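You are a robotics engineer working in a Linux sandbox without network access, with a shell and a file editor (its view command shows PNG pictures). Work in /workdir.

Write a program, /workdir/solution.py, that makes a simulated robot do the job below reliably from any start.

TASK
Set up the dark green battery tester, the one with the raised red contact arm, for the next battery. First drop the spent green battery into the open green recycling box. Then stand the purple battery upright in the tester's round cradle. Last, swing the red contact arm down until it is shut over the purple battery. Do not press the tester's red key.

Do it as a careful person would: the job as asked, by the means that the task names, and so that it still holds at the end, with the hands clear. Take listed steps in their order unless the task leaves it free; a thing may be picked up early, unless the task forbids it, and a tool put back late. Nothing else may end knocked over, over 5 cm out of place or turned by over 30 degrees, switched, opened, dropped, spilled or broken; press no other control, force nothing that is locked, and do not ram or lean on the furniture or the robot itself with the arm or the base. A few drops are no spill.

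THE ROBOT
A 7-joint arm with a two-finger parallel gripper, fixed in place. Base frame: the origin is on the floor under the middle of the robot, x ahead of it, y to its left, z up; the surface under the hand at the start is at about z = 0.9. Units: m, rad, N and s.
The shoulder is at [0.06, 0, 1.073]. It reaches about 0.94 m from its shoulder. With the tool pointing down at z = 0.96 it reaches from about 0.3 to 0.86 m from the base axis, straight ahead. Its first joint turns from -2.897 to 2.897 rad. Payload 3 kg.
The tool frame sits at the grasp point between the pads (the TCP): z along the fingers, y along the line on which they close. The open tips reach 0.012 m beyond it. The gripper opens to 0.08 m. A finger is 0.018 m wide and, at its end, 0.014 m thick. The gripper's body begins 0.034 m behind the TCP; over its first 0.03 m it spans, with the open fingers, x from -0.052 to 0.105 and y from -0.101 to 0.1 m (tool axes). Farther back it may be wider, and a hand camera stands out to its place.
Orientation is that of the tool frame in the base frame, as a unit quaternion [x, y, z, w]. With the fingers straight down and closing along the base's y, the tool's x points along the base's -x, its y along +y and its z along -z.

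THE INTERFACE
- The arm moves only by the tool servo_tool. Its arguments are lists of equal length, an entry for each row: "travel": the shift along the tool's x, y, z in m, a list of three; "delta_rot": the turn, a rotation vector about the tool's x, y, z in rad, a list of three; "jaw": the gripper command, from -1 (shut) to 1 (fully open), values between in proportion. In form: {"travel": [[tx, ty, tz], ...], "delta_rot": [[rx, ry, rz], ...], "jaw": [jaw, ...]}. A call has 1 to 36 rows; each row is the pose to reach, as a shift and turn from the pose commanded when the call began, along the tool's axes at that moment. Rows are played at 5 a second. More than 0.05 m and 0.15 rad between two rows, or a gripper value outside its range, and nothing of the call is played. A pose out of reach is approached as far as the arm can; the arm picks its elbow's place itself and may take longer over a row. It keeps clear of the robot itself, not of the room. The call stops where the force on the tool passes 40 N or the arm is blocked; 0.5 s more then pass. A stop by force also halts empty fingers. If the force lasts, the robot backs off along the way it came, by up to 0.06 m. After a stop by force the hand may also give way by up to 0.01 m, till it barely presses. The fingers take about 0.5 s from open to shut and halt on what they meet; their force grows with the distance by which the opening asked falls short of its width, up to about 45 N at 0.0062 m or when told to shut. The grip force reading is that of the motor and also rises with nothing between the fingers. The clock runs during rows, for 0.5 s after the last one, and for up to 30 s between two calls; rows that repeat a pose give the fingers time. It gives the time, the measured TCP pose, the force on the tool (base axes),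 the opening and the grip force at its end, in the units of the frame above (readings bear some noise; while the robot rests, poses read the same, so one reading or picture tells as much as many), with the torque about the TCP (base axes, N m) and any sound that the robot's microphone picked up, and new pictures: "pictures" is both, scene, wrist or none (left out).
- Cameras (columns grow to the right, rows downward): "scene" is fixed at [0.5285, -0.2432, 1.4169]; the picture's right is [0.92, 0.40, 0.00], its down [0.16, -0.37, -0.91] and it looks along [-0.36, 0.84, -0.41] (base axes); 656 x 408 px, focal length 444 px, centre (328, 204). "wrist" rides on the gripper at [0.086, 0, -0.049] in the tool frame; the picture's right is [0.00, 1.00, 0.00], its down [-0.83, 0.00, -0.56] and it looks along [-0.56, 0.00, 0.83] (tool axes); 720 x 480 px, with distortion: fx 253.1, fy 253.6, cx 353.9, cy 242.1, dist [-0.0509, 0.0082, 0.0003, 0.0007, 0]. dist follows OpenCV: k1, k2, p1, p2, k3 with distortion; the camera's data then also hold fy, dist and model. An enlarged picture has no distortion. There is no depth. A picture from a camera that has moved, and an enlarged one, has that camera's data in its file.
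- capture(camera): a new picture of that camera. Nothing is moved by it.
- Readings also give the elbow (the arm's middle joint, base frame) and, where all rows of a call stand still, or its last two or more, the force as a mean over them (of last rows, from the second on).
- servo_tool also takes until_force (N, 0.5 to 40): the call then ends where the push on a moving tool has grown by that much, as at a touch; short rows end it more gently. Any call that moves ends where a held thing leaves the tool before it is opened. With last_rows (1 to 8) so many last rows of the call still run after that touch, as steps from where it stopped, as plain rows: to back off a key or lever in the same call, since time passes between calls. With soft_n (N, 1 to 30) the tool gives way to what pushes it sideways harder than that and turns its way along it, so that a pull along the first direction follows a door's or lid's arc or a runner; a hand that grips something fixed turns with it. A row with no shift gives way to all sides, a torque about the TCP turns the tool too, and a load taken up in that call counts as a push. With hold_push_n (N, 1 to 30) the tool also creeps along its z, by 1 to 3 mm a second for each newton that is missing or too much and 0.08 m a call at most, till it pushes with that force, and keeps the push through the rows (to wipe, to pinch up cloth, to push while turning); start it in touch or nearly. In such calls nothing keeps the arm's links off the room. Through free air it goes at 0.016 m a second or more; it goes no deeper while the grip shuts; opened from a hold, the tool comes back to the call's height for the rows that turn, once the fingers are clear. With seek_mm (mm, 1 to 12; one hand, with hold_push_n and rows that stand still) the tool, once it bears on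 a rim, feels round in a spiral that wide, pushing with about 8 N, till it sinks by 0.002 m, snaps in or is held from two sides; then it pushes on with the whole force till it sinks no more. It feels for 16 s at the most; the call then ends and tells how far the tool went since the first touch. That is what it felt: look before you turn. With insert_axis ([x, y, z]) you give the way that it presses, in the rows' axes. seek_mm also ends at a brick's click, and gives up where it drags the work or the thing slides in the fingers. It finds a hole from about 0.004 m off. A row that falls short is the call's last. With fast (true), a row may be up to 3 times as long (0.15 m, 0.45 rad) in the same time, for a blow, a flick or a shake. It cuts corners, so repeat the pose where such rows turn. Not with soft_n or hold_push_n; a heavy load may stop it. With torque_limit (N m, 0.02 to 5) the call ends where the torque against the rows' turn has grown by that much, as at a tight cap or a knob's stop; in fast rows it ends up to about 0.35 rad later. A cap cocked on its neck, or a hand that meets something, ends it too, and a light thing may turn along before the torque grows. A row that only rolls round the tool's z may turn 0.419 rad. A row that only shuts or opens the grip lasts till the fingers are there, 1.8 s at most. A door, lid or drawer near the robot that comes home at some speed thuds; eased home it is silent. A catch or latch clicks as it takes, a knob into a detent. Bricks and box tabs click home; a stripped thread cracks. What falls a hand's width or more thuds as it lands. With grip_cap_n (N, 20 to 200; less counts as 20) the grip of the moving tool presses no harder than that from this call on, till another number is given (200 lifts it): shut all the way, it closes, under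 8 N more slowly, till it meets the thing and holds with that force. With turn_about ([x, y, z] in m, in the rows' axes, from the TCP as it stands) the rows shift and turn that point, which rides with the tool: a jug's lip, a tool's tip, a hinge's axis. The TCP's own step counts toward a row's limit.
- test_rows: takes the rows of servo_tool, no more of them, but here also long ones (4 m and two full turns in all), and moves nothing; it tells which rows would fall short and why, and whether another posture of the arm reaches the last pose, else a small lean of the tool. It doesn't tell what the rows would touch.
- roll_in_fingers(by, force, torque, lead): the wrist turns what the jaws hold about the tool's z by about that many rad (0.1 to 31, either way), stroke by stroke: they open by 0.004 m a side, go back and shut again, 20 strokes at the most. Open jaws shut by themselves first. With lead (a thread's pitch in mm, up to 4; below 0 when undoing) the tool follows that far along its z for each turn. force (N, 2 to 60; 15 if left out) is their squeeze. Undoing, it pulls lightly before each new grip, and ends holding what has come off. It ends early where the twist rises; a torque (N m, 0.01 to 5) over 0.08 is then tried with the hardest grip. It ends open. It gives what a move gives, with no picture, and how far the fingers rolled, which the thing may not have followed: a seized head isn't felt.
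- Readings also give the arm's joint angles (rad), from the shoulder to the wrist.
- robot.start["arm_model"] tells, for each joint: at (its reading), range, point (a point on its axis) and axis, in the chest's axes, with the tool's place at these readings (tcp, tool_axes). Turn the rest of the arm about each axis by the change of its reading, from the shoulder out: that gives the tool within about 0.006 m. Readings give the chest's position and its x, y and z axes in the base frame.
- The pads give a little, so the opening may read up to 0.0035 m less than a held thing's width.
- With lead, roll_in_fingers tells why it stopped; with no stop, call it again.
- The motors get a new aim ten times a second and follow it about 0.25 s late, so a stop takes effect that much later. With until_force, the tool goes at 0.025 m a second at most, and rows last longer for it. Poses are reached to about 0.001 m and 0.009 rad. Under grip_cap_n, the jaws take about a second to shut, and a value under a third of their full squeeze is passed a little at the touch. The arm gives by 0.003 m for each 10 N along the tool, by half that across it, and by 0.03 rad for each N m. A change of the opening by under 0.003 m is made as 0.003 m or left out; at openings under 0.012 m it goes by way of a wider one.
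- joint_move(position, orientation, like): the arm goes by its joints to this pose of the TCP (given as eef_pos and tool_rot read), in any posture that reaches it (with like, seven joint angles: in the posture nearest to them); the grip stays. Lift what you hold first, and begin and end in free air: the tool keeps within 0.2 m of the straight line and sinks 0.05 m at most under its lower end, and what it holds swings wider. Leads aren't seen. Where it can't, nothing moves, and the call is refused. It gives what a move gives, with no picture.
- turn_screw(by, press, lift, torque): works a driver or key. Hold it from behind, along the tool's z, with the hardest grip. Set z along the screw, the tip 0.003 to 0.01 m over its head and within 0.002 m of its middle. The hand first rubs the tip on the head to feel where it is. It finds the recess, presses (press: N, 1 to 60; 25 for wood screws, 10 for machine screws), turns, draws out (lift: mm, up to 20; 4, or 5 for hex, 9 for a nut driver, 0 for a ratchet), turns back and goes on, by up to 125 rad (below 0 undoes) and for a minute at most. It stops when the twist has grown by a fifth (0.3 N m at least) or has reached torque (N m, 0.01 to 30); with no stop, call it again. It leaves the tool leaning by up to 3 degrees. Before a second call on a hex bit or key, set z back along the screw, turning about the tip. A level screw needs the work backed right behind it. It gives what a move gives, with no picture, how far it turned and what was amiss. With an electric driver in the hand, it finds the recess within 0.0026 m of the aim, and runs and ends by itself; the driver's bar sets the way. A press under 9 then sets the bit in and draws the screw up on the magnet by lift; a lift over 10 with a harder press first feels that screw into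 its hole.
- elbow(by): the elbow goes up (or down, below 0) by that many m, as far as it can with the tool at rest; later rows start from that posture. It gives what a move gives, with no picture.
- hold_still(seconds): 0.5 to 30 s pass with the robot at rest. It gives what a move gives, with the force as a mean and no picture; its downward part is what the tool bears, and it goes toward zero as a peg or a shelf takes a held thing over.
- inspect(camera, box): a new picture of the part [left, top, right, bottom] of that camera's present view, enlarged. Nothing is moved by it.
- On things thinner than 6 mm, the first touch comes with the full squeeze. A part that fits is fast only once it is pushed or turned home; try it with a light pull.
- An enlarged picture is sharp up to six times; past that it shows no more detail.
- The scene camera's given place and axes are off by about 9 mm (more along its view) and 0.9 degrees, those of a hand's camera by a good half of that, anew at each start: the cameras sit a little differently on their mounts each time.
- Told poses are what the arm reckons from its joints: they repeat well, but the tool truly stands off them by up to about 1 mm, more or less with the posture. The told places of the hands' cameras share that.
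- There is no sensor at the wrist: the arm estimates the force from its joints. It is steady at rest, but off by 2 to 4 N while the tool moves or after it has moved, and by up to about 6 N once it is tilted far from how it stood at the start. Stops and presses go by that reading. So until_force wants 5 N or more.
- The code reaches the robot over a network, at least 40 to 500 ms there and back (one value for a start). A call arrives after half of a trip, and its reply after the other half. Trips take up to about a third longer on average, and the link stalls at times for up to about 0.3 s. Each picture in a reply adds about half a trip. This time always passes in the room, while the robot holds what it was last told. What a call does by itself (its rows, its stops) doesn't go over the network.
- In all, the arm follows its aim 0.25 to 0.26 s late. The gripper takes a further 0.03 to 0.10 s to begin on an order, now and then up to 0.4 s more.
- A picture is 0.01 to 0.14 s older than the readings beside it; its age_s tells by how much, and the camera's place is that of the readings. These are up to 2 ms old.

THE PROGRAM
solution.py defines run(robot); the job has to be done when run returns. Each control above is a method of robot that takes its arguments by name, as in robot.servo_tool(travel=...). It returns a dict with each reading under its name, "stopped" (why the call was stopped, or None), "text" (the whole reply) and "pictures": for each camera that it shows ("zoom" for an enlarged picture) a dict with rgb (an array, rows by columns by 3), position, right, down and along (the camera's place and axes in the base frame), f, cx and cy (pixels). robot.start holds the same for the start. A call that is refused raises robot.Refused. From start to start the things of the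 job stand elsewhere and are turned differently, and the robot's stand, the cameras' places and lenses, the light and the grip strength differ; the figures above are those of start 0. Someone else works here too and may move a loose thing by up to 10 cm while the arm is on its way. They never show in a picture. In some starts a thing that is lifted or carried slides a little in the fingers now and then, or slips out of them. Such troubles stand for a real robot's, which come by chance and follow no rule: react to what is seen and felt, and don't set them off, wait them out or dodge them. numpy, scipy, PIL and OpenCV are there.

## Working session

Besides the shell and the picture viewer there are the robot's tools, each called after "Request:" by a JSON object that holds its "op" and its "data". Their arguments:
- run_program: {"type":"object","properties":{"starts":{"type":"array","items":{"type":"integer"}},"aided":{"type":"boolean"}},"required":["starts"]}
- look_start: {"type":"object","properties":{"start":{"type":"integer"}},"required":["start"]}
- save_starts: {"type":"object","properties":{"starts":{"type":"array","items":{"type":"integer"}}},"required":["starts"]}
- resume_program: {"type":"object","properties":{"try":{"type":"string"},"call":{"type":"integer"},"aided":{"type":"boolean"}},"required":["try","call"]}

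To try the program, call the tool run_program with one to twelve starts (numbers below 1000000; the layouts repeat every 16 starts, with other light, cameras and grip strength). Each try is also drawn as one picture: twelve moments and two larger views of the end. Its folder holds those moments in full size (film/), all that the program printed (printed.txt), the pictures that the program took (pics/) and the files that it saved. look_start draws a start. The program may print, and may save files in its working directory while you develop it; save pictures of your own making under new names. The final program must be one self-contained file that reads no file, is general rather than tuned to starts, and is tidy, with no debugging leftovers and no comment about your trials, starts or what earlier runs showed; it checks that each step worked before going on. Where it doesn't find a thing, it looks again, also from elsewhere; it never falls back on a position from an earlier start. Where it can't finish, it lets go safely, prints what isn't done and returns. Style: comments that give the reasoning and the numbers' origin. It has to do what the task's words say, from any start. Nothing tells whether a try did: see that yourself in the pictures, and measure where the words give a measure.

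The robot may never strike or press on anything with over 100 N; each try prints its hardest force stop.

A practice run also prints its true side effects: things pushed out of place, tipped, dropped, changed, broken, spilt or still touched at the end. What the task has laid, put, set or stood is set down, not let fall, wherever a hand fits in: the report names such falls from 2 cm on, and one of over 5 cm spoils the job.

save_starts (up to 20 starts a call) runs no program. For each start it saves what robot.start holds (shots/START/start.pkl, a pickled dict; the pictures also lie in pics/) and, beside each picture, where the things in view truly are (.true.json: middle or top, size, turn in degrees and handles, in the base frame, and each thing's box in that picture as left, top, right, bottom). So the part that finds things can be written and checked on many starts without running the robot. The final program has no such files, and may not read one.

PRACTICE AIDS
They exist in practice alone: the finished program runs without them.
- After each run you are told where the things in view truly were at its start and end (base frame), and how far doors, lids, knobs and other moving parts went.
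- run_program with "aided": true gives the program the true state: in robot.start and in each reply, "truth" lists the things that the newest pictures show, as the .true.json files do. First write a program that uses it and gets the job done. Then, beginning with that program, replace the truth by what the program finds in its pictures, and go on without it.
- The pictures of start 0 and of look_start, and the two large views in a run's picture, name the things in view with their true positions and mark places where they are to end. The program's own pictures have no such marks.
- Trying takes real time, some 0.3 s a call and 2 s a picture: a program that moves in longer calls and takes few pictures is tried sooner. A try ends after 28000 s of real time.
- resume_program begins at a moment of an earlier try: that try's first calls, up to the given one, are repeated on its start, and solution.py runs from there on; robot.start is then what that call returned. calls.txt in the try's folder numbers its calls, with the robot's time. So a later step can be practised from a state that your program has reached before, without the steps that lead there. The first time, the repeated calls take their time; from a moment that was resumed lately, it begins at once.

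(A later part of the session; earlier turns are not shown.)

```bash
cd /workdir && cat src/30_things.py src/40_hand.py
```

```text
# ---------------------------------------------------------------- finding the other things

RADIUS, LENGTH = 0.0165, 0.060
LABEL_RADIUS = 0.0168
LABEL_TOP, LABEL_FOOT = 0.0252, -0.0280
LABELS = {"purple": [("purple", -0.007, LABEL_TOP), ("yellow", -0.018, LABEL_FOOT)],
          "green": [("label green", -0.004, LABEL_TOP), ("label green", -0.020, LABEL_FOOT)]}
BOX_HALF = np.array([0.065, 0.055, 0.065])
PADDLE_HALF = np.array([0.010, 0.012, 0.005])
PADDLE_RADIUS = 0.080


def outline_score(view, colour, points, inwards, margins, counts=1.0):
    """The share of an outline that has the colour just inside it and not just outside."""
    hits = 0.0
    for margin in margins:
        inside = np.nan_to_num(view.shows(colour, points + margin * inwards), nan=0.3)
        outside = np.nan_to_num(view.shows(colour, points - margin * inwards), nan=0.0)
        hits = hits + inside * (1 - outside) / len(margins)
    counts = counts * np.ones_like(hits)
    return np.sum(hits * counts, -1) / np.sum(counts, -1)


def block_score(view, colour, middles, axes, half, margins):
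    """outline_score for the silhouettes of blocks (axes: one matrix of columns for each)."""
    eyes = np.einsum("nij,ni->nj", axes, view.place - middles)
    points, inwards, counts = [], [], []
    for along in range(3):
        a, b = (along + 1) % 3, (along + 2) % 3
        for sign_a, sign_b, part in grid([-1, 1], [-1, 1], np.linspace(-0.8, 0.8, 7)):
            corner = np.roll([0.0, sign_a, sign_b], along)
            points.append(np.roll([part, sign_a, sign_b], along) * half)
            inwards.append(-unit(corner))
            # An edge is on the silhouette where just one of its two faces is seen.
            counts.append((sign_a * eyes[:, a] > half[a]) != (sign_b * eyes[:, b] > half[b]))
    points, inwards = (np.einsum("nij,mj->nmi", axes, np.array(x)) for x in (points, inwards))
    return outline_score(view, colour, middles[:, None] + points, inwards, margins, np.array(counts).T + 1e-9)


def box_score(view, poses):
    middles = np.column_stack([poses[:, :2], np.full(len(poses), COUNTER + BOX_HALF[2])])
    axes = np.array([spin(heading) for heading in poses[:, 2]])
    return block_score(view, "box green", middles, axes, BOX_HALF, (0.004, 0.009, 0.018))


def spot_box(view):
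    """The recycling box's pose (u, v, heading) and its score."""
    best = (None, 0.0)
    for blob in view.picture.blobs("box green", 400)[:3]:
        middle = view.on_level(blob.mean(0), COUNTER + 1.3 * BOX_HALF[2])[0, :2]
        if not np.linalg.norm(middle - view.place[:2]) < 1.5:
            continue
        shifts = np.arange(-0.075, 0.076, 0.015)
        poses = grid(middle[0] + shifts, middle[1] + shifts, np.radians(np.arange(0, 180, 15)))
        for k in np.argsort(-box_score(view, poses))[:3]:
            found = climb(lambda p: box_score(view, p), poses[k], [0.005, 0.005, 0.09], 3)
            best = max(best, found, key=lambda f: f[1])
    return best


def box_contents(view, box):
    """The area (m2) of bare metal or white print seen inside the box, whose walls are all green."""
    half = BOX_HALF[:2] - 0.010
    spots = grid(np.arange(-half[0], half[0], 0.002), np.arange(-half[1], half[1], 0.002), [COUNTER + 0.045])
    points = placed(spots, box)[0]
    # Only what is seen through the opening counts.
    rise = (COUNTER + 2 * BOX_HALF[2] - points[:, 2:]) / (view.place[2] - points[:, 2:])
    at_rim = (points + rise * (view.place - points) - np.r_[box[:2], 0]) @ spin(box[2])
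    through = np.all(np.abs(at_rim[:, :2]) < half, 1)
    pixels = view.project(points[through])
    # The pale fingers fill the picture from 80 rows under its centre on.
    return np.nansum(view.picture.read("grey", pixels[pixels[:, 1] < view.centre[1] + 80])) * 0.002 ** 2


def arm_angle(views):
    """The contact arm's angle, from where its paddle shows, and the score of that fit."""
    angles = np.radians(np.arange(-5, 112, 0.5))
    middles = np.array([arm_point(angle, PADDLE_RADIUS) for angle in angles])
    axes = Rotation.from_rotvec(np.outer(angles, [0, 1, 0])).as_matrix()
    scores = np.mean([block_score(view, "red", middles, axes, PADDLE_HALF, (0.001, 0.002, 0.004))
                      for view in views], 0)
    return angles[np.argmax(scores)], scores.max()


class Battery:
    """A battery's middle and its axis, which points to the plus pole."""

    def __init__(self, middle, axis=UP):
        self.middle, self.axis = np.array(middle, float), unit(np.array(axis, float))

    @property
    def heading(self):
        return np.arctan2(self.axis[1], self.axis[0])

    @property
    def tilt(self):
        return np.arccos(np.clip(self.axis[2], -1, 1))

    def near(self, other, distance):
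        return np.linalg.norm(self.middle - other.middle) < distance and abs(self.axis @ other.axis) > 0.98


def band_outline(eye, middles, axes, inner, end):
    """The outline of a label's band on each battery: two straight sides and the arc at its end.

    Returns points, tangents and inward directions, each of shape (batteries, points, 3).
    """
    middles, axes = middles[:, None], axes[:, None]
    offset = eye - middles
    offset = offset - np.sum(offset * axes, -1, keepdims=True) * axes
    front, side = unit(offset), unit(np.cross(axes, offset))
    graze = np.arccos(np.minimum(LABEL_RADIUS / (np.linalg.norm(offset, axis=-1, keepdims=True) + 1e-9), 1.0))
    heights = np.arange(inner, 0.93 * end, 0.002 * np.sign(end))
    ones, across = np.ones(len(heights)), np.linspace(-0.75, 0.75, 14)
    turn = np.concatenate([-ones, ones, across])[:, None] * graze
    height = np.concatenate([heights, heights, end + 0 * across])[:, None]
    outward = np.cos(turn) * front + np.sin(turn) * side
    return (middles + height * axes + LABEL_RADIUS * outward,
            np.where(height == end, np.cross(axes, outward), axes),
            np.where(height == end, -np.sign(end) * axes, -outward))


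def battery_score(view, kind, middles, axes, weights=(0.65, 0.35)):
    """How well the two ends of the label show; weights are those of the top and the foot."""
    score = 0.0
    for weight, (colour, inner, end) in zip(weights, LABELS[kind]):
        points, _, inwards = band_outline(view.place, middles, axes, inner, end)
        score = score + weight * outline_score(view, colour, points, inwards, (0.002, 0.0045))
    return score


def resting(poses, level, lying):
    """Middles and axes of batteries that stand at (u, v) or lie at (u, v, heading) on a level."""
    ones = np.ones(len(poses))
    if not lying:
        return np.column_stack([poses[:, :2], ones * (level + LENGTH / 2)]), np.outer(ones, UP)
    return (np.column_stack([poses[:, :2], ones * (level + RADIUS)]),
            np.column_stack([np.cos(poses[:, 2]), np.sin(poses[:, 2]), 0 * ones]))


def over_deck(point):
    return -0.06 < point[0] < 0.06 and -0.12 < point[1] < 0.04


def spot_battery(view, kind):
    """The best fitting battery of a colour, standing or lying on counter or tester, and its score."""
    best = (None, 0.0)
    for blob in view.picture.blobs(LABELS[kind][0][0], 25)[:8]:
        for level, lying in [(level, lying) for level in (COUNTER, DECK) for lying in (False, True)]:
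            middle = view.on_level(blob.mean(0), level + (RADIUS if lying else 0.036))[0]
            size = np.sqrt(len(blob)) * np.linalg.norm(middle - view.place) / view.focal[0]
            if not (np.linalg.norm(middle[:2]) < 0.8 and 0.008 < size < 0.06):
                continue

            def score(poses):
                return battery_score(view, kind, *resting(poses, level, lying))

            shifts = np.arange(-0.024, 0.025, 0.006)
            headings = [np.radians(np.arange(0, 360, 20))] * lying
            poses = grid(middle[0] + shifts, middle[1] + shifts, *headings)
            pose, fit = climb(score, poses[np.argmax(score(poses))], [0.002, 0.002] + [0.12] * lying, 3)
            if over_deck(pose) == (level == DECK) and fit > best[1]:
                best = Battery(*(x[0] for x in resting(pose[None], level, lying))), fit
    return best


def refine_purple(view, battery, shift, slide, tilt):
    """Fit the purple battery's label to the picture's edges; returns it with its score.

    shift (across its axis), slide (along it) and tilt say how far it may be from the guess.
    """
    first = unit(np.cross(battery.axis, view.place - battery.middle))
    axes = np.column_stack([first, np.cross(battery.axis, first), battery.axis])

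    def posed(x):
        return Battery(battery.middle + axes @ x[:3], axes @ [x[3], x[4], 1.0])

    def outlines(x):
        guess = posed(x)
        return [[part[0] for part in band_outline(view.place, guess.middle[None], guess.axis[None], inner, end)]
                for _, inner, end in LABELS["purple"]]

    def residuals(x):
        return np.concatenate([misses(view, outline[0][found], pixels, normals)
                               for outline, (found, pixels, normals) in zip(outlines(x), edges)])

    fit = np.zeros(5)
    for reach in (0.005, 0.003, 0.0015):
        edges = [find_edges(view, channel, *outline, reach)
                 for channel, outline in zip(("purple edge", "yellow edge"), outlines(fit))]
        fit = solve(residuals, np.zeros(5), [shift, shift, slide, tilt, tilt])
    result = posed(fit)
    return result, float(battery_score(view, "purple", result.middle[None], result.axis[None])[0])


# ---------------------------------------------------------------- moving the hand

FULLY_OPEN = 0.08


class Stuck(Exception):
    """A step can't be finished; the message says why."""


def tool_axes(poses):
    """The tool's axes (as columns) at poses (u, v, z, heading, lean).

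    The fingers point down and lean towards the heading; the camera trails behind them.
    """
    heading, lean = poses[..., 3], poses[..., 4, None]
    forward = np.stack([np.cos(heading), np.sin(heading), 0 * heading], -1)
    left, along = np.cross(UP, forward), forward * np.sin(lean) - UP * np.cos(lean)
    return np.stack([np.cross(left, along), left, along], -1)


def backed(pose, distance):
    """The pose drawn back along the fingers."""
    return np.r_[pose[:3] - distance * tool_axes(pose)[:, 2], pose[3:]]


def raised(pose, rise):
    return pose + np.r_[0, 0, rise, 0, 0]


def path(poses, step, turn):
    """Poses at most step (m) and turn (rad) apart, from the first one (left out) through the others."""
    rows = []
    for a, b in zip(poses, poses[1:]):
        count = max(np.linalg.norm(b[:3] - a[:3]) / step, np.linalg.norm(b[3:] - a[3:]) / turn, 1)
        rows.extend(np.linspace(a, b, int(np.ceil(count)) + 1)[1:])
    return np.array(rows)


class Hand:
    """The tool and its camera, in the bench frame."""

    def __init__(self, robot):
        self.robot, self.state = robot, robot.start
        self.frame, self.mount = np.zeros(3), np.zeros(6)
        self.aim, self.opening = self.reading(), FULLY_OPEN

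    def reading(self):
        return np.array(self.state["eef_pos"]), Rotation.from_quat(self.state["tool_rot"])

    def to_bench(self, point):
        return spin(-self.frame[2]) @ (point - np.r_[self.frame[:2], 0])

    @property
    def base(self):
        return self.to_bench(np.zeros(3))

    def unwound(self, point, heading):
        """The heading, by whole turns, nearest to the middle of the last joint's range.

        That middle lies 0.79 rad to the left of the direction from the base to the point.
        Straight moves between such headings never run across the joint's stop.
        """
        away = point - self.base
        middle = np.arctan2(away[1], away[0]) + 0.79
        return middle + wrapped(heading - middle)

    @property
    def pose(self):
        place, turn = self.reading()
        place, axes = self.to_bench(place), spin(-self.frame[2]) @ turn.as_matrix()
        heading = self.unwound(place, np.arctan2(-axes[0, 1], axes[1, 1]))
        return np.r_[place, heading, np.arctan2(-axes[2, 0], -axes[2, 2])]

    def grips(self, width):
        """Whether something this wide is squeezed; the pads make it read up to 3.5 mm less."""
        return abs(self.state["width"] + 0.001 - width) < 0.004 and self.state["grip_force"] > 8

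    def rows(self, poses):
        """The poses as servo_tool wants them: relative to the pose last commanded."""
        place, turn = self.aim
        places = poses[:, :3] @ spin(self.frame[2]).T + np.r_[self.frame[:2], 0]
        turns = Rotation.from_matrix(spin(self.frame[2]) @ tool_axes(poses))
        vectors = (turn.inv() * turns).as_rotvec()
        # Past half a turn a rotation vector flips over; the rows must go on smoothly instead.
        for k in range(1, len(vectors)):
            if np.linalg.norm(vectors[k] - vectors[k - 1]) > np.pi:
                vectors[k] -= 2 * np.pi * unit(vectors[k])
        return dict(travel=turn.inv().apply(places - place).tolist(), delta_rot=vectors.tolist(),
                    jaw=[2 * self.opening / FULLY_OPEN - 1] * len(poses))

    def reaches(self, *poses):
        rows = path([self.pose, *poses], 0.15, 0.5)
        return len(rows) <= 36 and "would fall short" not in self.robot.test_rows(**self.rows(rows))["text"]

    def play(self, rows, **options):
        """One servo_tool call; returns whether it ran to its end."""
        self.state = self.robot.servo_tool(**rows, **options)
        place, turn = self.aim
        place, turn = place + turn.apply(rows["travel"][-1]), turn * Rotation.from_rotvec(rows["delta_rot"][-1])
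        at, turned = self.reading()
        arrived = not self.state["stopped"] and np.linalg.norm(at - place) < 0.01
        # A stop moves the commanded pose to about where the tool is. Otherwise it is known, and
        # only pulled a little towards the reading so that no error can build up.
        pull = 0.3 if arrived else 1.0
        self.aim = (place + pull * (at - place),
                    turn * Rotation.from_rotvec(pull * (turn.inv() * turned).as_rotvec()))
        return arrived

    def move(self, *poses, step=0.035, **options):
        """Go straight through the poses; returns whether the tool arrived."""
        rows = path([self.pose, *poses], step, 0.11)
        return all(self.play(self.rows(rows[k:k + 36]), **options) for k in range(0, len(rows), 36))

    def set_jaws(self, opening, **options):
        self.opening = opening
        self.play(dict(travel=[[0, 0, 0]], delta_rot=[[0, 0, 0]], jaw=[2 * opening / FULLY_OPEN - 1]), **options)

    def picture(self, camera="wrist"):
        return Picture(self.robot.capture(camera=camera)["pictures"][camera])

    def look(self):
        return View(self.picture(), self.frame, self.mount)
```

```bash
cd /workdir && cat src/50_room.py src/60_job.py
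```

```text
# ---------------------------------------------------------------- keeping clear of the room

# Keep-out blocks in the bench frame: u from/to, v from/to, z from/to and a radius grown round them.
FIXTURES = np.array([
    [-0.340, 0.300, -2.000, 2.000, 0.000, 0.900, 0.000],    # counter
    [0.245, 0.500, -2.000, 2.000, 0.000, 2.000, 0.000],     # wall
    [-0.078, 0.078, -0.135, 0.055, 0.000, 0.904, 0.000],    # tester: foot plate
    [-0.058, 0.058, -0.118, 0.038, 0.000, 0.935, 0.000],    # ... case
    [-0.040, -0.016, -0.098, -0.062, 0.000, 0.946, 0.006],  # ... red key, with a berth
    [-0.020, 0.020, -0.020, 0.020, 0.000, 0.948, 0.005],    # ... cradle
    [0.035, 0.053, -0.012, 0.012, 0.000, 1.010, 0.000],     # ... post
    [0.043, 0.062, -0.007, 0.007, 1.000, 1.060, 0.000],     # ... raised arm
    [0.055, 0.072, -0.012, 0.012, 1.060, 1.097, 0.000],     # ... and its paddle
    [-0.100, -0.100, -0.420, -0.260, 0.930, 0.979, 0.030],  # light bulbs
    [-0.130, -0.070, -0.470, -0.210, 0.000, 0.925, 0.000],  # their rack
    [-0.040, 0.110, -0.440, -0.240, 0.000, 0.975, 0.000],   # yellow tester
    [-0.266, -0.054, -0.606, -0.514, 0.000, 1.012, 0.000],  # tins
    [-0.270, -0.210, 0.030, 0.350, 0.000, 0.926, 0.000],    # soap bars
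    [-0.120, 0.070, 0.180, 0.300, 0.000, 1.140, 0.000],     # soap press
    *[[u, u, 0.24, 0.24, z, z, 0.020] for u, z in np.linspace([-0.005, 1.122], [-0.145, 1.305], 10)],  # its lever
    [0.174, 0.250, -0.190, 0.750, 1.355, 1.380, 0.000],     # rail
    [0.160, 0.250, 0.160, 0.750, 1.230, 1.390, 0.000],      # dusters
    [0.035, 0.250, -2.000, 2.000, 1.470, 2.000, 0.000],     # shelf
    [0.075, 0.250, -0.065, -0.025, 1.398, 1.500, 0.000],    # its bracket
    [-0.200, 0.250, 0.400, 2.000, 0.000, 1.200, 0.000],     # machine on the left
    [-0.200, 0.250, -2.000, -0.680, 0.000, 1.400, 0.000],   # cabinet on the right
])

# The hand as balls (x, y, z, radius in the tool frame), from the robot's data sheet.
HAND = np.vstack([
    grid([-0.052, -0.03, -0.008, 0.014, 0.035], np.linspace(-0.101, 0.101, 11), [-0.034], [0]),  # body: face
    grid([-0.052, 0.035], np.linspace(-0.101, 0.101, 9), [-0.064, -0.10], [0]),                  # ... sides
    grid([-0.008], [-0.101, 0.101], [-0.064, -0.10], [0]),
    grid([0.06, 0.085, 0.105], [-0.025, 0, 0.025], [-0.034, -0.085], [0]),                       # camera
    grid([0], [0], [-0.13, -0.18, -0.23], [0.052]),                                              # wrist
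    grid([0.035], [-0.035], [-0.135], [0.04]),                                                   # ... its handle
    grid([-0.018, 0.018], [-0.018, 0.018], [-0.27], [0.022]),                                    # ... its top
])
BERTH = 0.03
# Detours lead over the free counter before the tester, or past either side of the raised arm.
DETOURS = [(-0.13, 0.0), (-0.22, -0.08), (0.04, -0.055), (0.04, 0.055)]


def block_distance(points, middles, halves):
    """Signed distances from points to blocks that lie along the axes; one block to a column."""
    gaps = np.abs(points[..., None, :] - middles) - halves
    return np.linalg.norm(np.maximum(gaps, 0), axis=-1) + np.minimum(gaps.max(-1), 0)


def finger_balls(opening):
    """The fingers thicken from 14 mm at the tips to about 26 mm at the body."""
    one = np.array([[0, opening / 2 + 0.007, 0.003, 0.009], [0, opening / 2 + 0.009, -0.010, 0.011],
                    [0, opening / 2 + 0.013, -0.024, 0.014]])
    return np.vstack([one, one * [1, -1, 1, 1]])


def battery_balls(battery):
    """Three balls that cover a battery to within 5 mm of its rims."""
    return np.array([[*(battery.middle + k * battery.axis), RADIUS + 0.001] for k in (-0.015, 0, 0.015)])


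class Room:
    """The fixtures, and the loose things where they were last seen."""

    def __init__(self, hand):
        self.hand, self.box, self.batteries = hand, None, {}

    def balls(self, poses, opening, load):
        """Middles (one row for each pose) and radii of the balls for hand, load and forearm's end."""
        axes = tool_axes(poses)
        balls = np.vstack([HAND, finger_balls(opening)] + ([battery_balls(load)] if load else []))
        points = poses[:, None, :3] + np.einsum("nij,mj->nmi", axes, balls[:, :3])
        # By the arm model, the forearm ends 0.207 m behind the TCP and 0.088 m off the tool's
        # axis, on the side of the elbow (about 1.4 m over the base). It bulges to its right.
        along = axes[:, :, 2]
        wrist = poses[:, :3] - 0.207 * along
        right = unit(np.cross(along, self.hand.base + 1.4 * UP - wrist))
        end = wrist + 0.088 * np.cross(right, along)
        return (np.concatenate([points, end[:, None], (end - 0.075 * right)[:, None]], 1),
                np.r_[balls[:, 3], 0.06, 0.056])

    def clearance(self, poses, opening, load=None, ignored=None):
        """The least distance (m) between the room and the hand with its load, for each pose."""
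        points, radii = self.balls(np.atleast_2d(poses), opening, load)
        blocks = np.vstack([FIXTURES] + [battery_balls(battery)[:, [0, 0, 1, 1, 2, 2, 3]]
                                         for kind, battery in self.batteries.items() if kind != ignored])
        lows, highs = blocks[:, 0:6:2], blocks[:, 1:6:2]
        # Blocks far from all the points are left out, for speed.
        near = np.all((lows < points.max((0, 1)) + 0.12) & (highs > points.min((0, 1)) - 0.12), 1)
        gaps = block_distance(points, (lows + highs)[near] / 2, (highs - lows)[near] / 2) - blocks[near, 6]
        gaps = gaps.min(-1, initial=1.0)
        if self.box is not None:
            local = (points - np.r_[self.box[:2], COUNTER + BOX_HALF[2]]) @ spin(self.box[2])
            gaps = np.minimum(gaps, block_distance(local, np.zeros(3), BOX_HALF)[..., 0])
        return (gaps - radii).min(1)

    def routes(self, start, goal, opening, load):
        """Clear ways from start to goal, best first."""
        ways = [[goal]]
        for height in (0.97, 1.02, 1.07, 1.10, 1.13, 1.20, 1.37):
            up, over = raised(start, max(0, height - start[2])), raised(goal, max(0, height - goal[2]))
            ways.append([up, over, goal])
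            if np.linalg.norm(goal - start) > 0.06:
                ways += [[up, np.r_[u, v, height, turned[3:]], over, goal]
                         for u, v in DETOURS for turned in (start, goal)]
        # An end that is closer to something than 5 mm must not rule out every way.
        least = min(0.005, self.clearance([start, goal], opening, load).min() - 0.004)
        rated = []
        for way in sorted(ways, key=lambda way: len(path([start, *way], 0.02, 0.15))):
            poses = path([start, *way], 0.02, 0.15)
            if len(rated) > 5 and len(poses) > sorted(cost for cost, _ in rated)[2]:
                break
            # Costs are counted in steps of 2 cm: nearness to things weighs most. A load may
            # slip, so it is kept low, and off the key.
            gaps = self.clearance(poses, opening, load)
            cost = np.sum(1 + 15 * np.maximum(1 - gaps / BERTH, 0) ** 2)
            if load:
                cost += np.sum(10 * (poses[:, 2] - COUNTER) + 15 * (np.linalg.norm(poses[:, :2] - KEY, axis=1) < 0.05))
            if gaps.min() > least:
                rated.append((cost, way))
        return [way for _, way in sorted(rated, key=lambda r: r[0])]


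# ---------------------------------------------------------------- the job

LEAN = 0.5
GRASP_OPENING = 0.062
STANDOFF = 0.055
TOUCH = 7
SLIDE = 0.022
SHUT = np.radians(5)
SEATED = Battery([0, 0, DECK + LENGTH / 2])
HOME = np.array([-0.15, -0.08, 1.22, 0.0, 0.0])
FACING = np.array([-0.07, -0.03, 1.08, 0.0, 0.35])
SURVEY = [HOME, np.array([-0.05, -0.09, 1.13, 0.7, 0.0]), np.array([-0.05, 0.0, 1.13, -0.7, 0.0]), FACING,
          backed(np.array([0.0, 0.0, 0.975, 0.0, LEAN]), STANDOFF)]
LOOKOUTS = np.array([[-0.18, 0.00, 1.12, -0.9, 0.2], [-0.20, -0.33, 1.12, 1.2, 0.2], [-0.20, -0.15, 1.17, 0.0, 0.0],
                     [-0.18, 0.02, 1.15, 0.7, 0.2], [0.08, -0.24, 1.10, 1.3, 0.0], [0.06, 0.06, 1.12, -0.7, 0.0]])


def seated_score(view, kind):
    """How well a battery's top end shows in the cradle, which hides its foot."""
    return float(battery_score(view, kind, SEATED.middle[None], SEATED.axis[None], weights=(1, 0))[0])


def upright_lean(held):
    """The lean of the hand at which the held battery (in the tool frame) stands upright."""
    return np.arctan2(-held.axis[0], -held.axis[2])


def tipping_grasps(battery):
    """Grasps of a lying battery from which a quarter turn of the hand stands it up, with penalties."""
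    options = grid([-0.72, -0.62, -0.82], [0.010, 0.016])
    poses = [np.r_[battery.middle + shift * battery.axis + 0.003 * UP, battery.heading, lean]
             for lean, shift in options]
    return poses, np.abs(options - options[0]) @ [0.08, 0.5]


class Job:
    def __init__(self, robot):
        self.robot, self.hand = robot, Hand(robot)
        self.room = Room(self.hand)
        self.held = None
        self.bumps = 0

    # ---- getting about

    def holding(self):
        return self.held is not None and self.hand.grips(2 * RADIUS)

    def travel(self, goal):
        """Go to a pose by a clear way; returns False if there is none or the load is lost."""
        hand = self.hand
        goal = np.r_[goal[:3], hand.unwound(goal[:3], goal[3]), goal[4]]
        ways = self.room.routes(hand.pose, goal, hand.state["width"], self.held)
        way = next((way for way in ways[:6] if hand.reaches(*way)), None)
        if way is None:
            return False
        arrived = hand.move(*way, step=0.025 if self.held else 0.035)
        if self.held and not self.holding():
            return False
        if not arrived:
            self.bumps += 1
            if self.bumps > 1:
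                raise Stuck("something is in the arm's way")
        return arrived

    def look(self):
        view = self.hand.look()
        if view.place[2] > COUNTER + 2 * BOX_HALF[2] + 0.03:
            box, score = spot_box(view)
            if score > 0.6:
                self.room.box = box
        return view

    def best_pose(self, poses, penalties, approach, opening=GRASP_OPENING, **load):
        """The clearest of the poses that can be reached from their approach poses, or None."""
        poses = np.array([np.r_[p[:3], self.hand.unwound(p[:3], p[3]), p[4]] for p in poses])
        before = np.array([approach(pose) for pose in poses])
        gaps = np.min([self.room.clearance(p, opening, **load) for p in (poses, before)], 0)
        order = [k for k in np.argsort(penalties - np.minimum(gaps, 0.016)) if gaps[k] > 0.002]
        return next((poses[k] for k in order[:30] if self.hand.reaches(before[k], poses[k])), None)

    # ---- step 0

    def find_tester(self):
        hand = self.hand
        frame, score = spot_tester(View(Picture(self.robot.start["pictures"]["wrist"])))
        if score < 0.7:
            frame, score = spot_tester(View(hand.picture("scene")))
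        if score < 0.7:
            raise Stuck("the tester is not to be seen")
        hand.frame = frame
        traces, best = [], 0.3
        for pose in SURVEY:
            if not self.travel(pose):
                continue
            view = self.look()
            trace = trace_panel(view.picture, hand.frame, hand.mount)
            if trace:
                traces.append(trace)
                hand.frame, hand.mount, error = calibrate(traces, hand.frame)
            purple, score = spot_battery(view, "purple")
            if score > best:
                self.room.batteries["purple"], best = purple, score
        if len(traces) < 3 or error > 0.5:
            raise Stuck("the tester could not be measured")

    # ---- batteries

    def sight(self, kind):
        view = self.look()
        battery, score = SEATED, seated_score(view, kind)
        if score < 0.6:
            battery, score = spot_battery(view, kind)
        if score < 0.45:
            return None
        self.room.batteries[kind] = battery
        return battery

    def find(self, kind):
        battery = self.sight(kind)
        for pose in [backed(raised(self.hand.pose, 0.04), 0.06), *LOOKOUTS]:
            if battery is None and self.travel(pose):
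                battery = self.sight(kind)
        return battery

    def plan_grasp(self, kind, battery):
        def best(poses, penalties):
            return self.best_pose(poses, penalties, lambda pose: backed(pose, STANDOFF), ignored=kind)

        if battery.tilt < 0.5:
            options = grid(np.radians(np.arange(-180, 180, 15)), [LEAN, 0.35, 0.15], [0.020, 0.013])
            poses = [np.r_[battery.middle + (LENGTH / 2 - depth) * UP, heading, lean]
                     for heading, lean, depth in options]
            return best(poses, np.abs(options - [0, LEAN, 0.020]) @ [0.002, 0.01, 0.7])
        grasp = best(*tipping_grasps(battery)) if kind == "purple" else None
        if grasp is None:
            options = grid([0, np.pi], [0, 0.25, -0.25, -0.5], [0, 0.012, -0.012])
            poses = [np.r_[battery.middle + shift * battery.axis + 0.002 * UP, battery.heading + turn, lean]
                     for turn, lean, shift in options]
            grasp = best(poses, np.abs(options) @ [0.0003, 0.008, 0.3])
        return grasp

    def pick(self, kind, battery):
        hand = self.hand
        hand.set_jaws(GRASP_OPENING)
        for _ in range(7):
            grasp = self.plan_grasp(kind, battery)
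            if grasp is None or not self.travel(backed(grasp, STANDOFF)):
                return False
            expected, battery = battery, self.sight(kind)
            if battery is None:
                return False
            if battery.near(expected, 0.003):
                break
        else:
            return False
        grasp[:3] += battery.middle - expected.middle
        if not hand.move(grasp, step=0.01, until_force=TOUCH + 3):
            return False
        hand.set_jaws(0.0, grip_cap_n=200)
        if not hand.grips(2 * RADIUS):
            return False
        # The pads centre the battery between them and turn it parallel to their faces.
        pose = hand.pose
        axes = tool_axes(pose) * [1, 0, 1]
        self.held = Battery((battery.middle - pose[:3]) @ axes, battery.axis @ axes)
        del self.room.batteries[kind]
        return hand.move(raised(grasp, 0.045 if battery is SEATED else 0.025), step=0.01) and self.holding()

    def over(self, point, heading, lean):
        """The pose that brings the held battery's middle to a point."""
        pose = np.r_[0, 0, 0, heading, lean]
        return np.r_[point - tool_axes(pose) @ self.held.middle, heading, lean]

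    def release(self):
        self.held = None
        self.hand.set_jaws(GRASP_OPENING)
        self.hand.move(backed(self.hand.pose, STANDOFF), step=0.02)

    def put_down(self):
        """Set the held battery on the free counter: upright if it can be, else ready to be tipped up."""
        spots = grid([-0.16, -0.19, -0.13, -0.23], [-0.06, -0.12, -0.02, -0.2])
        away = np.linalg.norm(spots - spots[0], axis=1) * 0.02
        lean, poses, penalties = upright_lean(self.held), [], []
        for spot, penalty in zip(spots, away):
            for heading in np.radians([0, -30, 30] if 0 < lean < 1 else [110, 90, 130, 150, 70]):
                if 0 < lean < 1:
                    poses.append(self.over(np.r_[spot, COUNTER + LENGTH / 2 + 0.015], heading, lean))
                    penalties.append(penalty + 0.002 * abs(heading))
                    continue
                lying = Battery(np.r_[spot, COUNTER + RADIUS], [np.cos(heading), np.sin(heading), 0])
                tipping = tipping_grasps(lying)[0][0]
                if self.room.clearance(tipping, GRASP_OPENING)[0] > 0.004:
                    level = (heading, lean - np.pi / 2) if lean > 0 else (heading + np.pi, lean + np.pi / 2)
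                    poses.append(self.over(lying.middle + 0.015 * UP, *level))
                    penalties.append(penalty + 0.002 * abs(heading - 1.9))
        pose = self.best_pose(poses, np.array(penalties), lambda pose: pose, load=self.held) if poses else None
        if pose is not None and self.travel(pose):
            self.hand.move(raised(pose, -0.022), step=0.004, until_force=TOUCH)
        elif self.holding():
            raise Stuck("there is no room to set the battery down")
        self.release()

    def recover(self):
        """After a failed try: end with the hand empty, open and a little way back."""
        if self.holding():
            return self.put_down()
        if self.hand.state["width"] < 0.02:
            self.hand.move(raised(self.hand.pose, 0.01))
        self.release()

    # ---- step 1

    def drop_into_box(self):
        hand, room = self.hand, self.room
        down = -UP @ tool_axes(hand.pose)
        self.held = Battery(self.held.middle + SLIDE * down, self.held.axis)
        for _ in range(5):
            box = room.box
            options = grid(np.radians(np.arange(-90, 91, 15)), [LEAN, 0.35, 0.2], [0, -0.012])
            poses = [self.over(np.r_[box[0] + shift, box[1], COUNTER + 2 * BOX_HALF[2] + 0.045], heading, lean)
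                     for heading, lean, shift in options]
            hover = self.best_pose(poses, np.abs(options - [0, LEAN, 0]) @ [0.002, 0.01, 0.1], lambda pose: pose,
                                   load=self.held)
            if hover is None or not self.travel(hover):
                return False
            self.look()
            if np.linalg.norm(room.box[:2] - box[:2]) < 0.012:
                break
        else:
            return False
        lower = np.array([raised(hover, -0.01 * k) for k in range(8)])
        lowest = lower[max(0, np.sum(np.cumprod(room.clearance(lower, GRASP_OPENING) > 0.010)) - 1)]
        hand.move(lowest, step=0.015, until_force=TOUCH + 3)
        dropped = self.holding()
        self.held = None
        hand.set_jaws(GRASP_OPENING)
        hand.move(hover)
        return dropped

    def box_has_battery(self):
        """Look down into the box; the camera sees little behind itself, so it stays 25 mm short of the middle."""
        box = self.room.box
        options = grid(np.radians(np.arange(-90, 120, 15)), [1.07, 1.09, 1.11, 1.13], [0, -0.2], [0, -0.02, -0.04, -0.06])
        poses = []
        for heading, z, lean, shift in options:
            camera = tool_axes(np.r_[0, 0, 0, heading, lean]) @ [0.086 + 0.025, 0, -0.049]
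            poses.append(np.r_[box[0] + shift - camera[0], box[1] - camera[1], z, heading, lean])
        pose = self.best_pose(poses, np.abs(options) @ [0.001, 0.02, 0.002, 0.15], lambda pose: pose)
        if pose is not None:
            self.travel(pose)
        return box_contents(self.look(), self.room.box) > 5e-5

    def discard_green(self):
        dropped = False
        for _ in range(6):
            battery = self.find("green")
            if battery is None:
                if dropped or self.box_has_battery():
                    return
                raise Stuck("the green battery is not to be seen")
            dropped = self.pick("green", battery) and self.drop_into_box()
            if not dropped:
                self.recover()
            if self.hand.pose[0] > 0.05 and self.box_has_battery():
                return
        raise Stuck("the green battery could not be brought to the box")

    # ---- step 2

    def gauge_held(self):
        """Measure how the purple battery sits in the fingers now."""
        view, pose = self.look(), self.hand.pose
        axes = tool_axes(pose)

        def slid(moves):
            turns = Rotation.from_rotvec(np.outer(moves[:, 2], [0, 1, 0]))
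            middles = turns.apply(self.held.middle) + moves[:, [0]] * [1, 0, 0] + moves[:, [1]] * [0, 0, 1]
            return pose[:3] + middles @ axes.T, turns.apply(self.held.axis) @ axes.T

        def score(moves):
            return battery_score(view, "purple", *slid(moves))

        moves = grid(np.arange(-0.025, 0.026, 0.005), np.arange(-0.015, 0.031, 0.005), np.arange(-0.6, 0.61, 0.15))
        move, _ = climb(score, moves[np.argmax(score(moves))], [0.002, 0.002, 0.05], 3)
        battery, fit = refine_purple(view, Battery(*(x[0] for x in slid(move[None]))), 0.003, 0.003, 0.05)
        if fit > 0.6:
            self.held = Battery((battery.middle - pose[:3]) @ axes, battery.axis @ axes)
        return fit > 0.6

    def upright_at(self, u, v, foot, heading):
        return self.over(np.r_[u, v, foot + LENGTH / 2], heading, upright_lean(self.held))

    def seat(self):
        hand = self.hand
        headings = np.radians(np.arange(-60, 61, 15))
        seated = self.best_pose([self.upright_at(0, 0, DECK, heading) for heading in headings],
                                0.004 * np.abs(headings), lambda pose: raised(pose, 0.04))
        if seated is None:
            return False
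        heading = seated[3]
        if not self.travel(self.upright_at(-0.115, -0.005, DECK, heading)):
            return False
        self.gauge_held()
        if not self.travel(self.upright_at(0, 0, DECK + 0.045, heading)):
            return False
        for _ in range(4):
            self.gauge_held()
            hand.move(self.upright_at(0, 0, DECK + 0.026, heading), step=0.008, until_force=TOUCH)
            self.gauge_held()
            hand.move(*[self.upright_at(0, 0, DECK + rise, heading) for rise in (0.023, -0.005)], step=0.004,
                      until_force=TOUCH)
            if seated_score(self.look(), "purple") > 0.6:
                self.release()
                return True
            if not (hand.move(raised(hand.pose, 0.025), step=0.01) and self.holding()):
                break
        return False

    def load_purple(self):
        battery = self.room.batteries.get("purple")
        for _ in range(9):
            battery = battery or self.find("purple")
            if battery is None:
                raise Stuck("the purple battery is not to be seen")
            if battery is SEATED:
                return
            if not (self.pick("purple", battery) and self.seat()):
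                self.recover()
            battery = None
        raise Stuck("the purple battery could not be seated")

    # ---- step 3

    def swing(self, start):
        hand = self.hand

        def at(angle):
            return np.r_[arm_point(angle, PADDLE_RADIUS), 0.0, 0.15]

        hand.set_jaws(0.048)
        if not self.travel(backed(at(start), 0.03)):
            return
        if hand.move(at(start), step=0.01, until_force=TOUCH + 3):
            hand.set_jaws(0.0, grip_cap_n=20)
            hand.set_jaws(0.0)
            if hand.grips(2 * PADDLE_HALF[1]):
                arc = [at(angle) for angle in np.arange(start, np.radians(9), -np.radians(5))]
                if hand.move(at(start), *arc[1:]):
                    hand.move(*[at(angle) for angle in np.radians(np.arange(8, -5, -2))], until_force=TOUCH + 1)
        hand.set_jaws(0.048)
        hand.move(backed(hand.pose, 0.035))

    def shut_arm(self):
        angle = RAISED
        for _ in range(3):
            self.swing(angle)
            self.travel(FACING)
            view = self.look()
            angle, score = arm_angle([view])
            if score > 0.4 and angle < SHUT and seated_score(view, "purple") > 0.45:
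                self.travel(HOME)
                return
            if score < 0.4 or angle > np.radians(85):
                angle = RAISED
        raise Stuck("the contact arm is not seen shut over the purple battery")


def run(robot):
    job = Job(robot)
    steps = [("find the tester", job.find_tester),
             ("drop the green battery into the box", job.discard_green),
             ("stand the purple battery in the cradle", job.load_purple),
             ("shut the contact arm", job.shut_arm)]
    for done, (_, step) in enumerate(steps):
        try:
            step()
        except (Stuck, robot.Refused) as reason:
            print(f"Stopped: {reason}. Not done: {'; '.join(name for name, _ in steps[done:])}.")
            return
    print("Done.")
```

```bash
cd /workdir && cat devtail.py summ.py sh.sh pics.py; ls runs
```

```text
# ================= development recorder (not part of the final program)
import pickle as _pk, time as _time, traceback as _tb, sys as _sys
_L = []; _P = []; _J = [None]; _DEPTH = [0]
def _f(x):
    if isinstance(x, Battery): return 'B(%s ax %s)' % (_f(x.middle), _f(np.round(x.axis, 3)))
    if isinstance(x, np.ndarray): return '[' + ' '.join('%.4g' % round(float(v), 4) for v in x.ravel()[:10]) + ']'
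    if isinstance(x, (float, np.floating)): return '%.4g' % round(float(x), 4)
    if isinstance(x, (tuple, list)): return '(' + ', '.join(_f(v) for v in x[:6]) + ')'
    if isinstance(x, (View, Picture, Job, Hand, dict)) or callable(x): return '.'
    return str(x)
def _log(*a): _L.append('  ' * _DEPTH[0] + ' '.join(x if isinstance(x, str) else _f(x) for x in a))
def _truth(T):
    h = _J[0].hand
    out = []
    for t in T or []:
        if t['name'] in ('battery', 'battery recycling box'): out.append('%s%s t%s' % (t['name'][-3:], _f(h.to_bench(np.array(t['centre']))), t.get('tilt')))
        if t['name'] == 'battery tester contact arm': out.append('arm %s' % t['now'])
        if t['name'] == 'battery test key' and abs(t['now']) > 0.0003: out.append('KEY %s' % t['now'])
        if t['name'] == 'battery cradle': out.append('cr%s' % _f(h.to_bench(np.array(t['top']))[:2]))
    return '; '.join(out)
class _Proxy:
    def __init__(s, r): s._r = r; s.start = r.start; s.Refused = r.Refused; s.n = 0
    def __getattr__(s, name):
        def call(**kw):
            s.n += 1
            r = getattr(s._r, name)(**kw)
            h = _J[0].hand
            if name == 'test_rows':
                if 'would fall short' in r['text']: _log('#%d' % s.n, 'test', r['text'][18:120])
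            elif name in ('capture', 'inspect'):
                pic = list(r['pictures'].values())[0]
                _P.append(dict(pic=pic, pose=h.pose, frame=h.frame.copy(), mount=h.mount.copy(), truth=r.get('truth'), n=s.n, cam=kw['camera'],
                               held=_J[0].held and (_J[0].held.middle, _J[0].held.axis), box=_J[0].room.box, tag='#%d' % s.n))
                _log('#%d' % s.n, 'PIC', str(len(_P) - 1), kw['camera'], _truth(r.get('truth')))
            else:
                old = h.state; h.state = r; p = h.pose; h.state = old
                heard = [l[:160] for l in r['text'].split('\n') if l.split(':')[0] not in ('clock','eef_pos','tool_rot','wrist_force','ft_torque','width','grip_force','joint angles','elbow','chest position','chest axes','mean force') and not l.startswith(('joints allow','stopped','truth'))]
                _log('#%d' % s.n, name[:5], 'r%d' % len(kw.get('jaw', [])), 't', r['clock'], p, 'F', np.round(spin(-h.frame[2]) @ r['wrist_force'], 1), 'w', r['width'], 'g', r['grip_force'], 'q', np.round(r['joint angles'], 1), 
                     ('STOP ' + r['stopped'][:70]) if r['stopped'] else '', ' '.join(heard))
            r.pop('truth', None)
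            return r
        return call
def _wrap(owner, name, nest):
    fn = owner[name] if isinstance(owner, dict) else getattr(owner, name)
    def w(*a, **k):
        if nest: _log('>' + name, *[x for x in a if _f(x) != '.']); _DEPTH[0] += 1
        t = _time.process_time()
        try: r = fn(*a, **k)
        finally: _DEPTH[0] -= nest
        if not nest or r is not None: _log('=' + name, r, '(%.1fs)' % (_time.process_time() - t))
        return r
    if isinstance(owner, dict): owner[name] = w
    else: setattr(owner, name, w)
for _n in ('spot_tester', 'spot_box', 'spot_battery', 'arm_angle', 'refine_purple', 'calibrate', 'box_contents', 'seated_score'):
    if _n in globals(): _wrap(globals(), _n, 0)
for _n, _v in list(vars(Job).items()):
    if callable(_v) and _n not in ('__init__', 'look', 'over', 'upright_at', 'best_pose', 'holding'): _wrap(Job, _n, 1)
_init = Job.__init__
def _init2(s, r): _J[0] = s; _init(s, r)
Job.__init__ = _init2
_run = run
def run(robot):
    try: _run(_Proxy(robot))
    except Exception: _log(_tb.format_exc()); print(_tb.format_exc()[-600:])
    finally:
        open('log.txt', 'w').write('\n'.join(_L) + '\n'); _pk.dump(_P, open('log.pkl', 'wb'))
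import sys,re,glob
for run in sorted(glob.glob(f'runs/{sys.argv[1]}_start*'),key=lambda r:int(r.split('start')[1])):
    L=open(run+'/log.txt').read().split('\n'); ev=[]
    for l in L:
        s=l.strip()
        if 'STOP' in s and not 'changed by as much' in s: ev.append('STOP@'+re.search(r'#\d+',s)[0]+re.search(r'\[.*?\]',s)[0]+s.split('STOP')[1][16:50])
        elif s.startswith('>pick'): ev.append(s[1:].replace(' ax [0 0 1]',''))
        elif s.startswith(('>put_down','>recover','>swing')): ev.append(s[1:].split()[0])
        elif s.startswith(('=travel False','=pick False','=seat ','=drop_into_box','=gauge_held False','=plan_grasp None')): ev.append(' '.join(s[1:].split()[:2]))
        elif s.startswith(('=box_contents','=arm_angle')): ev.append(s[1:].rsplit('(',1)[0])
        elif 'KEY' in s: ev.append('KEY')
        elif 'Error' in s: ev.append(s)
    print(run[5:],'|',' > '.join(ev),'|',open(run+'/printed.txt').read().strip()[-110:].split('\n')[-1])
#!/bin/bash
# sh.sh run from-regex to-regex
sed -n "/$2/,/$3/p" runs/$1/log.txt | grep -v ">sight\|=sight\|=travel True\|>plan\|>gauge\|=gauge_held True\|>release" | sed 's/; cr\[[^]]*\]//; s/ ([0-9.]*s)$//; s/^ *//; s/ wrist//; s/ ax \[0 0 1\]//; s/; arm 105.0//; s/ servo//' | cut -c1-${4:-170}
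import sys,pickle,cv2,numpy as np
# pics.py cols width run:idx,idx ...
cols,w=int(sys.argv[1]),int(sys.argv[2]); ims=[]
for a in sys.argv[3:]:
    run,idx=a.split(':'); L=pickle.load(open(f'runs/{run}/log.pkl','rb'))
    for k in idx.split(','):
        e=L[int(k)]; im=cv2.resize(e['pic']['rgb'][...,::-1],(w,w*2//3),interpolation=cv2.INTER_AREA)
        cv2.putText(im,f"{run[4:]}:{k}",(3,14),0,.45,(0,255,255)); ims.append(im)
while len(ims)%cols: ims.append(ims[0]*0)
cv2.imwrite('v/a.png',np.vstack([np.hstack(ims[k:k+cols]) for k in range(0,len(ims),cols)]))
002_start0
003_start0
004_start1
004_start5
004_start8
007_start0
008_start0
008_start1
008_start5
009_start5
010_start0
010_start1
010_start2
010_start3
010_start4
010_start6
011_start3
012_start0
```

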